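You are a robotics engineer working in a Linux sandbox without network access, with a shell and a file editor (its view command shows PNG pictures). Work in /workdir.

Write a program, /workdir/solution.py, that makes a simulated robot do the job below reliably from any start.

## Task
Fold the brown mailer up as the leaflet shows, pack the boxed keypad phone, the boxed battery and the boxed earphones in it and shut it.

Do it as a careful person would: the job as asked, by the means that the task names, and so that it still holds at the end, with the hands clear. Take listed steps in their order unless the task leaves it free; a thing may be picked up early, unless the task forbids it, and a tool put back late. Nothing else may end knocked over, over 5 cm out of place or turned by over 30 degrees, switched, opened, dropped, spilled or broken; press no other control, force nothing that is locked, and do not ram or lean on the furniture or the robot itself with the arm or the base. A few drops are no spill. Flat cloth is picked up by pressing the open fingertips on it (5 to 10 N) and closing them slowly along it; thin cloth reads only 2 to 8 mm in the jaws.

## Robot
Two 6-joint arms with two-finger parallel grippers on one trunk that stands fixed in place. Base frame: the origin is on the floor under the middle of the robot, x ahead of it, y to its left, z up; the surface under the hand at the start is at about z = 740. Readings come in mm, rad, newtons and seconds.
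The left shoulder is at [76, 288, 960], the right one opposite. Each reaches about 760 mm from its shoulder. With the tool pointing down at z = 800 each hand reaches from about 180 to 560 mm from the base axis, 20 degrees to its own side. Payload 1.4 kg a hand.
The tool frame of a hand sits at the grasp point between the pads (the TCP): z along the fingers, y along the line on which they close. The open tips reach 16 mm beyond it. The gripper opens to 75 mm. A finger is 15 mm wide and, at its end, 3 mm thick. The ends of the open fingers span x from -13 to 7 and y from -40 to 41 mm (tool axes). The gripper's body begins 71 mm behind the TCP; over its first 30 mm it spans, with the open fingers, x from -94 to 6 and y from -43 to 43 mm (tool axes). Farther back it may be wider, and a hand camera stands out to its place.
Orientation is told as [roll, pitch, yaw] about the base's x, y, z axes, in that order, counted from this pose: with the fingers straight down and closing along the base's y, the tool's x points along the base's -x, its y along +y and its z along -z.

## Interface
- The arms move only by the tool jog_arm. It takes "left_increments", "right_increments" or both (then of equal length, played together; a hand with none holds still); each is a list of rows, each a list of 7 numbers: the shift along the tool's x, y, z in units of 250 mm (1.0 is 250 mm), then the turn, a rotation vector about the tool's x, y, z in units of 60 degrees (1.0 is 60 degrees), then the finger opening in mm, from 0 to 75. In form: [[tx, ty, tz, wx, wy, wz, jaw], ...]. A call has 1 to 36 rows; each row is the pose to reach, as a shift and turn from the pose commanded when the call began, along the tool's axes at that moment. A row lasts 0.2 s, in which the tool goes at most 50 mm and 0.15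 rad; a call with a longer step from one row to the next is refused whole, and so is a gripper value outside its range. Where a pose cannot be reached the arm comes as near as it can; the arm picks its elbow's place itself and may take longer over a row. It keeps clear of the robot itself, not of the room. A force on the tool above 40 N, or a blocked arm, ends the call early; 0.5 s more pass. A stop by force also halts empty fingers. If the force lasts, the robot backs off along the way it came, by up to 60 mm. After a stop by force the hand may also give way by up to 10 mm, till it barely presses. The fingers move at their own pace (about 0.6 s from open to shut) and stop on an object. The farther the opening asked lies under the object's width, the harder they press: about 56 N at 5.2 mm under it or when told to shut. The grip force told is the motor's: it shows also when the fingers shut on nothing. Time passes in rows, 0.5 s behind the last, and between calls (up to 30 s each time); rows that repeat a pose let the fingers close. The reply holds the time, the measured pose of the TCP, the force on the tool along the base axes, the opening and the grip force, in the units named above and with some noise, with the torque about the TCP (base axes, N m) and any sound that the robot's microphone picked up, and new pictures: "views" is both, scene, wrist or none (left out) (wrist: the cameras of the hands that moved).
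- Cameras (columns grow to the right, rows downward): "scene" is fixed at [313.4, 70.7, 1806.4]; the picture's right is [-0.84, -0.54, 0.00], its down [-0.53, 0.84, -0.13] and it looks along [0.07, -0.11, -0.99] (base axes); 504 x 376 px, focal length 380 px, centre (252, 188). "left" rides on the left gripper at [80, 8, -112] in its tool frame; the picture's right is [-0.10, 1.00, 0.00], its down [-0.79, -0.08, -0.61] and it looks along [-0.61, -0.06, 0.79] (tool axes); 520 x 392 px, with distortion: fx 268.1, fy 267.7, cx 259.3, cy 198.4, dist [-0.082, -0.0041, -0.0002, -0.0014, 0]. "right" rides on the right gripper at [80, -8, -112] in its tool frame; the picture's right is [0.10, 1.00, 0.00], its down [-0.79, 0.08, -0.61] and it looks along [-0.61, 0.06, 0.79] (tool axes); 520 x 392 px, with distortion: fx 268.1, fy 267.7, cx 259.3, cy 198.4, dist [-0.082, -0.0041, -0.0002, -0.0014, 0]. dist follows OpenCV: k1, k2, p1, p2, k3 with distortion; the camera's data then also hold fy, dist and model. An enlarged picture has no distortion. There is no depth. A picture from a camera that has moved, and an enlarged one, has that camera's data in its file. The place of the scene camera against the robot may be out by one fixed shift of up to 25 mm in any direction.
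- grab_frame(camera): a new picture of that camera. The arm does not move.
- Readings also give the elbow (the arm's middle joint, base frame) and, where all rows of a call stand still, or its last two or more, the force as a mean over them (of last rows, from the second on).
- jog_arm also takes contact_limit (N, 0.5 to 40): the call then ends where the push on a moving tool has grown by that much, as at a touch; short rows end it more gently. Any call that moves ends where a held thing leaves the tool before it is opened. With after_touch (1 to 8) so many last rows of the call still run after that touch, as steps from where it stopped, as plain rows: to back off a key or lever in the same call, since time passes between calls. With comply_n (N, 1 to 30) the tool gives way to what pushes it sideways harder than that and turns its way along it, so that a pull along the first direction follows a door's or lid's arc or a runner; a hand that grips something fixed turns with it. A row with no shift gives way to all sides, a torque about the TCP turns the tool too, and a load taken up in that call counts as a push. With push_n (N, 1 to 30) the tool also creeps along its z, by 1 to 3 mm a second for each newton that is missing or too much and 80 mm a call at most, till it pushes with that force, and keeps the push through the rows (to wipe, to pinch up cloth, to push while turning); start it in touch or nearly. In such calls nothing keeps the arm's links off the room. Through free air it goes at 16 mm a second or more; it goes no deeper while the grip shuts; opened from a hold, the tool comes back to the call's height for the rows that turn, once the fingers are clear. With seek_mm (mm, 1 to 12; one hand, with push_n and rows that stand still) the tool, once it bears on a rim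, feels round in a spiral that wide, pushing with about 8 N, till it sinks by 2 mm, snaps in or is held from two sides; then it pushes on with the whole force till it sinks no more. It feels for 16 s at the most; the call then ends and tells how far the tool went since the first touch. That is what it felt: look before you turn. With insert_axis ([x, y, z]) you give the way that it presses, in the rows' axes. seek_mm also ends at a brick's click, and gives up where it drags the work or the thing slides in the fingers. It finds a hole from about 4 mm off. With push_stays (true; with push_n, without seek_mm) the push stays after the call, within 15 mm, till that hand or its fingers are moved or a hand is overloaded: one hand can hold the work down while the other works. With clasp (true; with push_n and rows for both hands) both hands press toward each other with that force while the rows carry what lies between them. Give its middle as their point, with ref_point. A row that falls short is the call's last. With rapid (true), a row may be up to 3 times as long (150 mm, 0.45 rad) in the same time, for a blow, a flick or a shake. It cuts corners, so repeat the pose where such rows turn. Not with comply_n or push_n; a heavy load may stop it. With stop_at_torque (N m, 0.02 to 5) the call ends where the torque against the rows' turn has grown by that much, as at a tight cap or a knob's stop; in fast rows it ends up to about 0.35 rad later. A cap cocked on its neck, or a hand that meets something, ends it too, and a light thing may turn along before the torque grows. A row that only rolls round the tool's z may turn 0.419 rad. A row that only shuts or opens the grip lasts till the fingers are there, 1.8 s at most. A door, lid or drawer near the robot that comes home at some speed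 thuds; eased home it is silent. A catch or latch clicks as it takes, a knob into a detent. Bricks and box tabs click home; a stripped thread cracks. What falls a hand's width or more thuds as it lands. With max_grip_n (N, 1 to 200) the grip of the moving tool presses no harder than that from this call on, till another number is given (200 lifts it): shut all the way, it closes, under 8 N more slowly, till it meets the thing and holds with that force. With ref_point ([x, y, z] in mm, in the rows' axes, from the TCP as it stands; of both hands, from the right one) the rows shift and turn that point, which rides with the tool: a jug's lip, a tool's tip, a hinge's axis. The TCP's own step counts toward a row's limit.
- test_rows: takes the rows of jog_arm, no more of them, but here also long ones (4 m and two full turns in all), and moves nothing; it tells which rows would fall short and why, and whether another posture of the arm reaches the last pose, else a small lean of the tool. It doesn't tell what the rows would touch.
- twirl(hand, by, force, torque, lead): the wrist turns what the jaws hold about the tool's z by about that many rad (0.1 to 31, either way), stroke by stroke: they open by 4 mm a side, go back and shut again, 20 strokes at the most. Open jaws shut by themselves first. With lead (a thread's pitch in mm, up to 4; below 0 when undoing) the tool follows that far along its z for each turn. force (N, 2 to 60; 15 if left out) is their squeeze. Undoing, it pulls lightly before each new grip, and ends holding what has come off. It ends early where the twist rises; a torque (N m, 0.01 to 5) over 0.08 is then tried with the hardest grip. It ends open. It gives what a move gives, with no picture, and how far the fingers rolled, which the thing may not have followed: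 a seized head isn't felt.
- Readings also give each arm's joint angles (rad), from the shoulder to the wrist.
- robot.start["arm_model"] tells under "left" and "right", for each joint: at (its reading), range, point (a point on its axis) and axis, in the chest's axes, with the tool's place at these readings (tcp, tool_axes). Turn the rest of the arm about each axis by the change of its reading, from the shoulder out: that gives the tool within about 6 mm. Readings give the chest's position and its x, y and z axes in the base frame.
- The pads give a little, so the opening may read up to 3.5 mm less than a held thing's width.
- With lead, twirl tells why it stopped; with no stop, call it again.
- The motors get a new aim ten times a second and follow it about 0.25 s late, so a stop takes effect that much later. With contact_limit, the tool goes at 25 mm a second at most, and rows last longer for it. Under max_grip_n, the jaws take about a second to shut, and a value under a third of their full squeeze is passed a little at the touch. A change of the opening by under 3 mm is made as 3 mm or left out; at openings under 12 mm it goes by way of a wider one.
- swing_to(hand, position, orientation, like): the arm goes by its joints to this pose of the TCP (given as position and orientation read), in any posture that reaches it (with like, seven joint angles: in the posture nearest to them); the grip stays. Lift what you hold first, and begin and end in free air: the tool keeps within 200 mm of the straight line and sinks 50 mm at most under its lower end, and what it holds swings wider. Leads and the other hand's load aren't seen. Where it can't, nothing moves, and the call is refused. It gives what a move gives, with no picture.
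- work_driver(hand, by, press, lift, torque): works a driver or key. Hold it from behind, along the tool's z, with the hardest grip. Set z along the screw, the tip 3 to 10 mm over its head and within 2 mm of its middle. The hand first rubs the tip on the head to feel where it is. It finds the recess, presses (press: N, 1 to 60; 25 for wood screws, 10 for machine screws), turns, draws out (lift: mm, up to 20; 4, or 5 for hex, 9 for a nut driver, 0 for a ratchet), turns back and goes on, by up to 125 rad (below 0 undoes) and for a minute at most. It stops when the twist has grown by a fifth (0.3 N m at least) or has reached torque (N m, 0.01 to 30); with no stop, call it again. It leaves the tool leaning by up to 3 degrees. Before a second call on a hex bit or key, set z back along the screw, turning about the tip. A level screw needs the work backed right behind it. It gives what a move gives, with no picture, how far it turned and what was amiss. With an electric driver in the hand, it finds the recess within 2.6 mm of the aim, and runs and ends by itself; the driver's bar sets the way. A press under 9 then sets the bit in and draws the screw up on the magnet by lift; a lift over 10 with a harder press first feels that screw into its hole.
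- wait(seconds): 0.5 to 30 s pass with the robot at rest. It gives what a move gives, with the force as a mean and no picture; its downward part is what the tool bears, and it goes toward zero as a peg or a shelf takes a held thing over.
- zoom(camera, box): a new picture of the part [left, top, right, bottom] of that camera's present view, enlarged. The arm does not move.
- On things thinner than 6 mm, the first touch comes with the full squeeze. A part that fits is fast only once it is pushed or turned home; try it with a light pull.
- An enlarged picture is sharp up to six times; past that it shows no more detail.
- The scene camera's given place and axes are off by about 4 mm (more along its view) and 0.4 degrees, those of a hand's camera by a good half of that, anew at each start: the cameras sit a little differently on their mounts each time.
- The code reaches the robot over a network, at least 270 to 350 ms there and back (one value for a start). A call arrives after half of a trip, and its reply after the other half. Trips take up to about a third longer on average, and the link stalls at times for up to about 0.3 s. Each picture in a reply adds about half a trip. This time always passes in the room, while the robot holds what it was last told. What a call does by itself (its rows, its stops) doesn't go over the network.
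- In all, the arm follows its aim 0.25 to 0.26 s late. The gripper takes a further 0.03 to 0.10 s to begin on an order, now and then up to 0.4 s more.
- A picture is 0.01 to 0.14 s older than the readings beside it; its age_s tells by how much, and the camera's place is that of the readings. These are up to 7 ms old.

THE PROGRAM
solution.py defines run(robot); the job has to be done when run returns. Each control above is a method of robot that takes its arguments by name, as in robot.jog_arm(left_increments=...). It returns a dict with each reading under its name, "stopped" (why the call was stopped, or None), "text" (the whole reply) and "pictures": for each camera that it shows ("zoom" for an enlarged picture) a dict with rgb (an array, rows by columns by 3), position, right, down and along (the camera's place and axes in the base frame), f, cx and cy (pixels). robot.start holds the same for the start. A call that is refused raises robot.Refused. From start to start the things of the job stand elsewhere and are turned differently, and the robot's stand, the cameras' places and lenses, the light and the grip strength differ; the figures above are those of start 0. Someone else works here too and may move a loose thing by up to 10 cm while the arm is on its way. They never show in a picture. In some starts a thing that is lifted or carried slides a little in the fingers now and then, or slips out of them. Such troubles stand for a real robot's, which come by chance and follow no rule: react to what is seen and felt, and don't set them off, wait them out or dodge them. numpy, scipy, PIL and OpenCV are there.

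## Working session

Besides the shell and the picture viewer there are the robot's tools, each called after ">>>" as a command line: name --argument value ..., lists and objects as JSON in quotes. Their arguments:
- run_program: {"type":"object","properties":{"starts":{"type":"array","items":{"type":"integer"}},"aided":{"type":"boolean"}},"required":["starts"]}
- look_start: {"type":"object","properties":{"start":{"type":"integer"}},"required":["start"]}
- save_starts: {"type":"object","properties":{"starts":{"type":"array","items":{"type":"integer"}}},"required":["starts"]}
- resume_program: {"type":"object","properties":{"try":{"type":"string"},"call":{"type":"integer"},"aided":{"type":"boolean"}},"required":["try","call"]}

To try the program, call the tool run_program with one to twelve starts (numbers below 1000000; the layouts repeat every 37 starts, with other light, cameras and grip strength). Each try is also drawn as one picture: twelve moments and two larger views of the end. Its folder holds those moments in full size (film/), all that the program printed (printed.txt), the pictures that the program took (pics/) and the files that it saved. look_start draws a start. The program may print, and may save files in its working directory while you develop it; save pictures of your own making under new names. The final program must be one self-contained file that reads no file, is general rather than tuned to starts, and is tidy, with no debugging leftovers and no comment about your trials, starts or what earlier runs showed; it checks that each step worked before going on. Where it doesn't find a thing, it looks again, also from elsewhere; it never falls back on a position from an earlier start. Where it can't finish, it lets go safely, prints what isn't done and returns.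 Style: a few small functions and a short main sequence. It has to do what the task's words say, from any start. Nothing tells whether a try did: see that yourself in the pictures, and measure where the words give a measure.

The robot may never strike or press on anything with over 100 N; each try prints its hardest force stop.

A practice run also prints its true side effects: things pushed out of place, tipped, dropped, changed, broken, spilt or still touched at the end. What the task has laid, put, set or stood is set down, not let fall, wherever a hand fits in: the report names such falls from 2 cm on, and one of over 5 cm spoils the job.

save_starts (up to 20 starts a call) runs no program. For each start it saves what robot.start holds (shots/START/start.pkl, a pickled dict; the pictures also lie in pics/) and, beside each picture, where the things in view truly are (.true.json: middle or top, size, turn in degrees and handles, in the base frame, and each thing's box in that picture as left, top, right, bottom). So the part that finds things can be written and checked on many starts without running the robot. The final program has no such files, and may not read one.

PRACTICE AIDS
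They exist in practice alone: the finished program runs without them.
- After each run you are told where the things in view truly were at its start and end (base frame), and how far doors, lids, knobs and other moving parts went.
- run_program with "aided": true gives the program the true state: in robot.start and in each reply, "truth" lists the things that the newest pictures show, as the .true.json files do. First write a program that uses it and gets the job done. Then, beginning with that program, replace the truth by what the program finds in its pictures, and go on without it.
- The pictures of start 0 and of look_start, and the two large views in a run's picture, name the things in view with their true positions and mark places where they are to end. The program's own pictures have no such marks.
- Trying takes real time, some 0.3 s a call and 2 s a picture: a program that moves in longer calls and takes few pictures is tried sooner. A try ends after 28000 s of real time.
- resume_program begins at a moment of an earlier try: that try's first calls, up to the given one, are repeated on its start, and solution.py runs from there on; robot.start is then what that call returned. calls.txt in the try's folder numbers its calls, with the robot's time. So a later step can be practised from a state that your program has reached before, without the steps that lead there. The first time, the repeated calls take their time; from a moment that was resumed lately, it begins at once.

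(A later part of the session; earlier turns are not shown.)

View /workdir/runs/075_start6257/film.png

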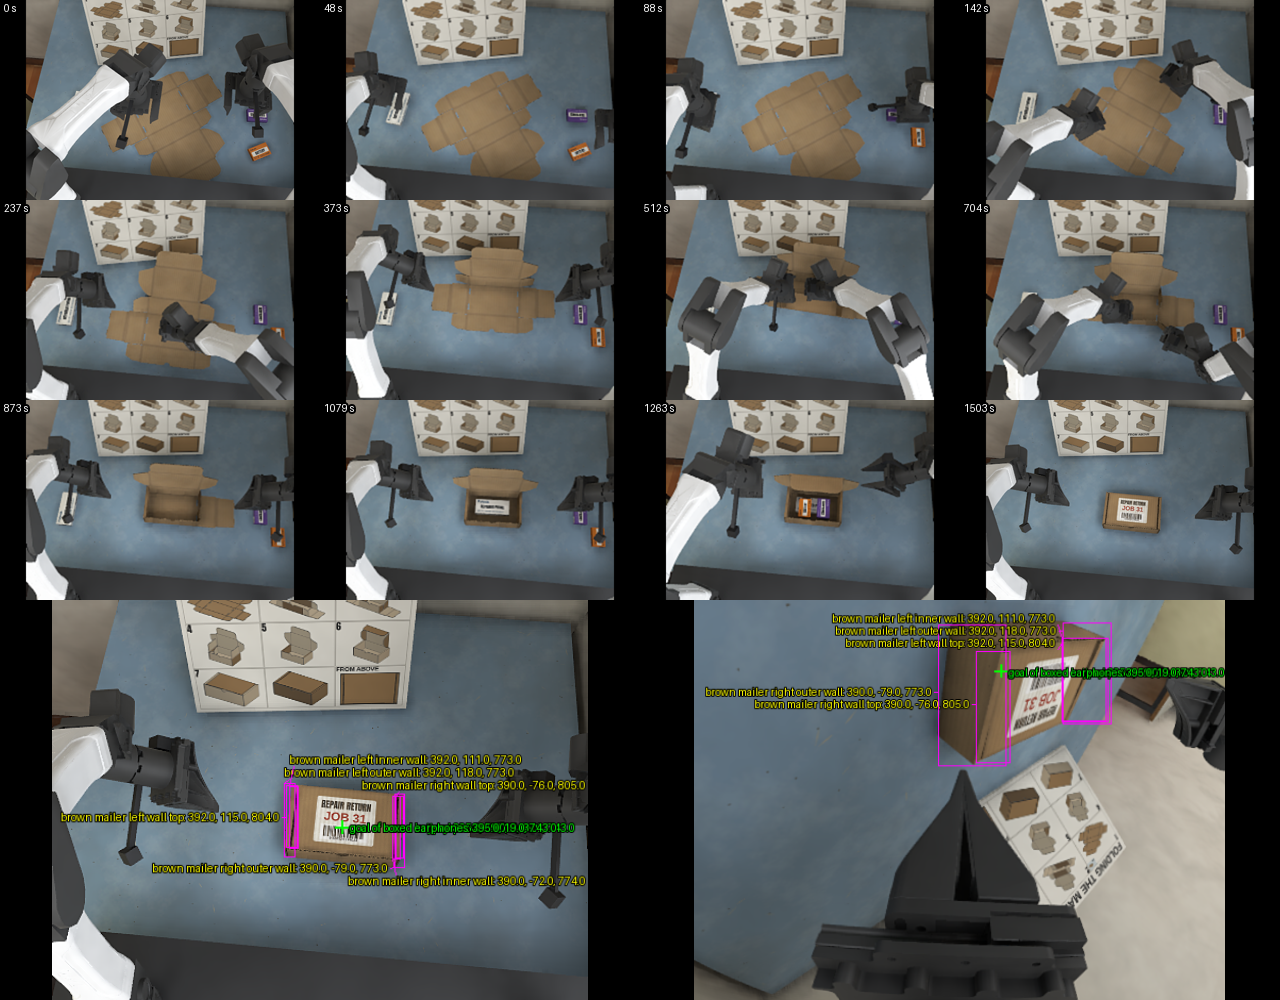

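View /workdir/runs/075_start4837/film.png

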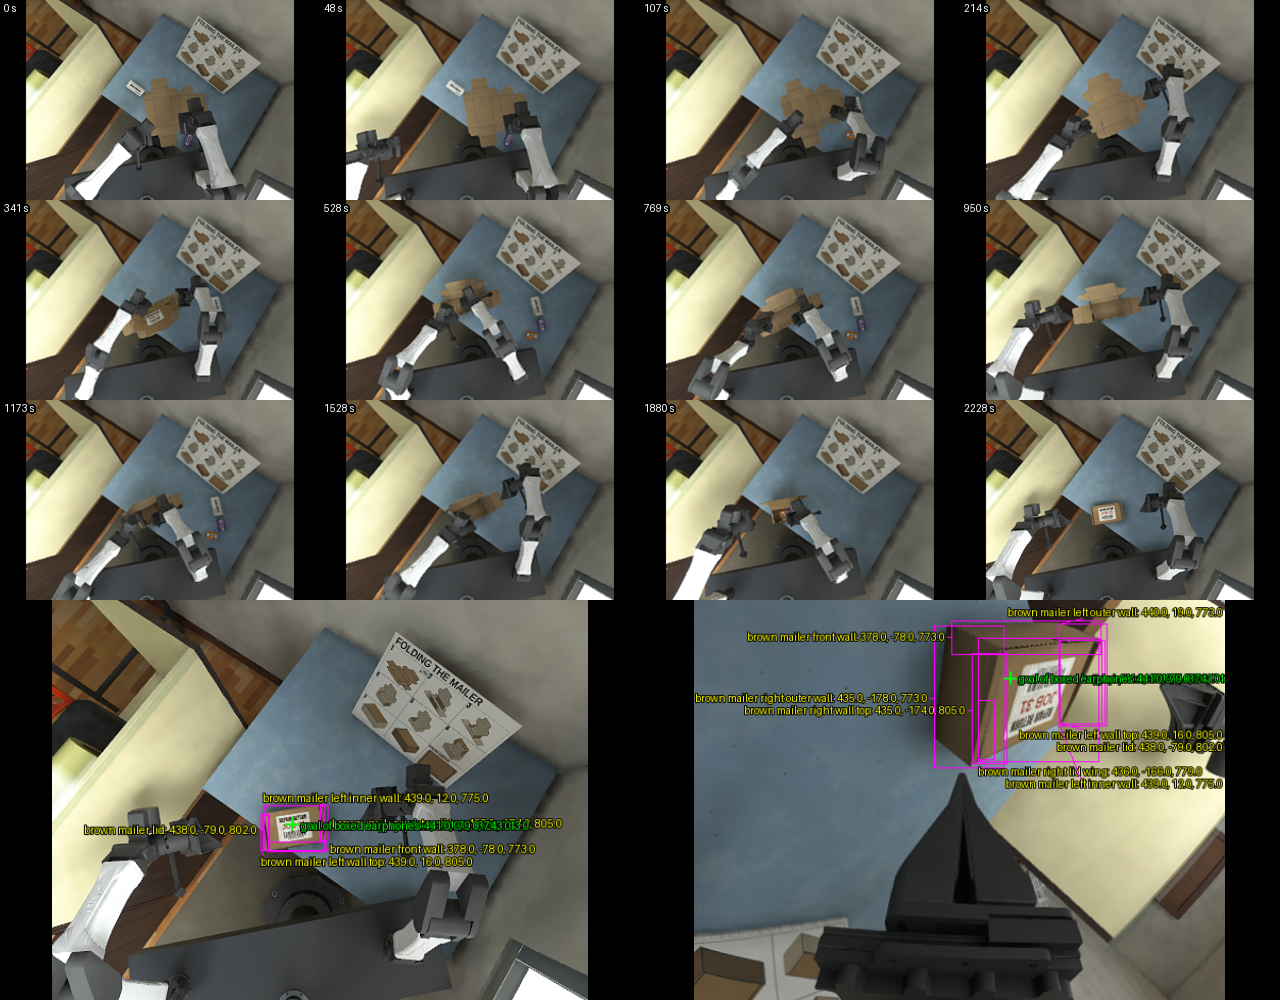

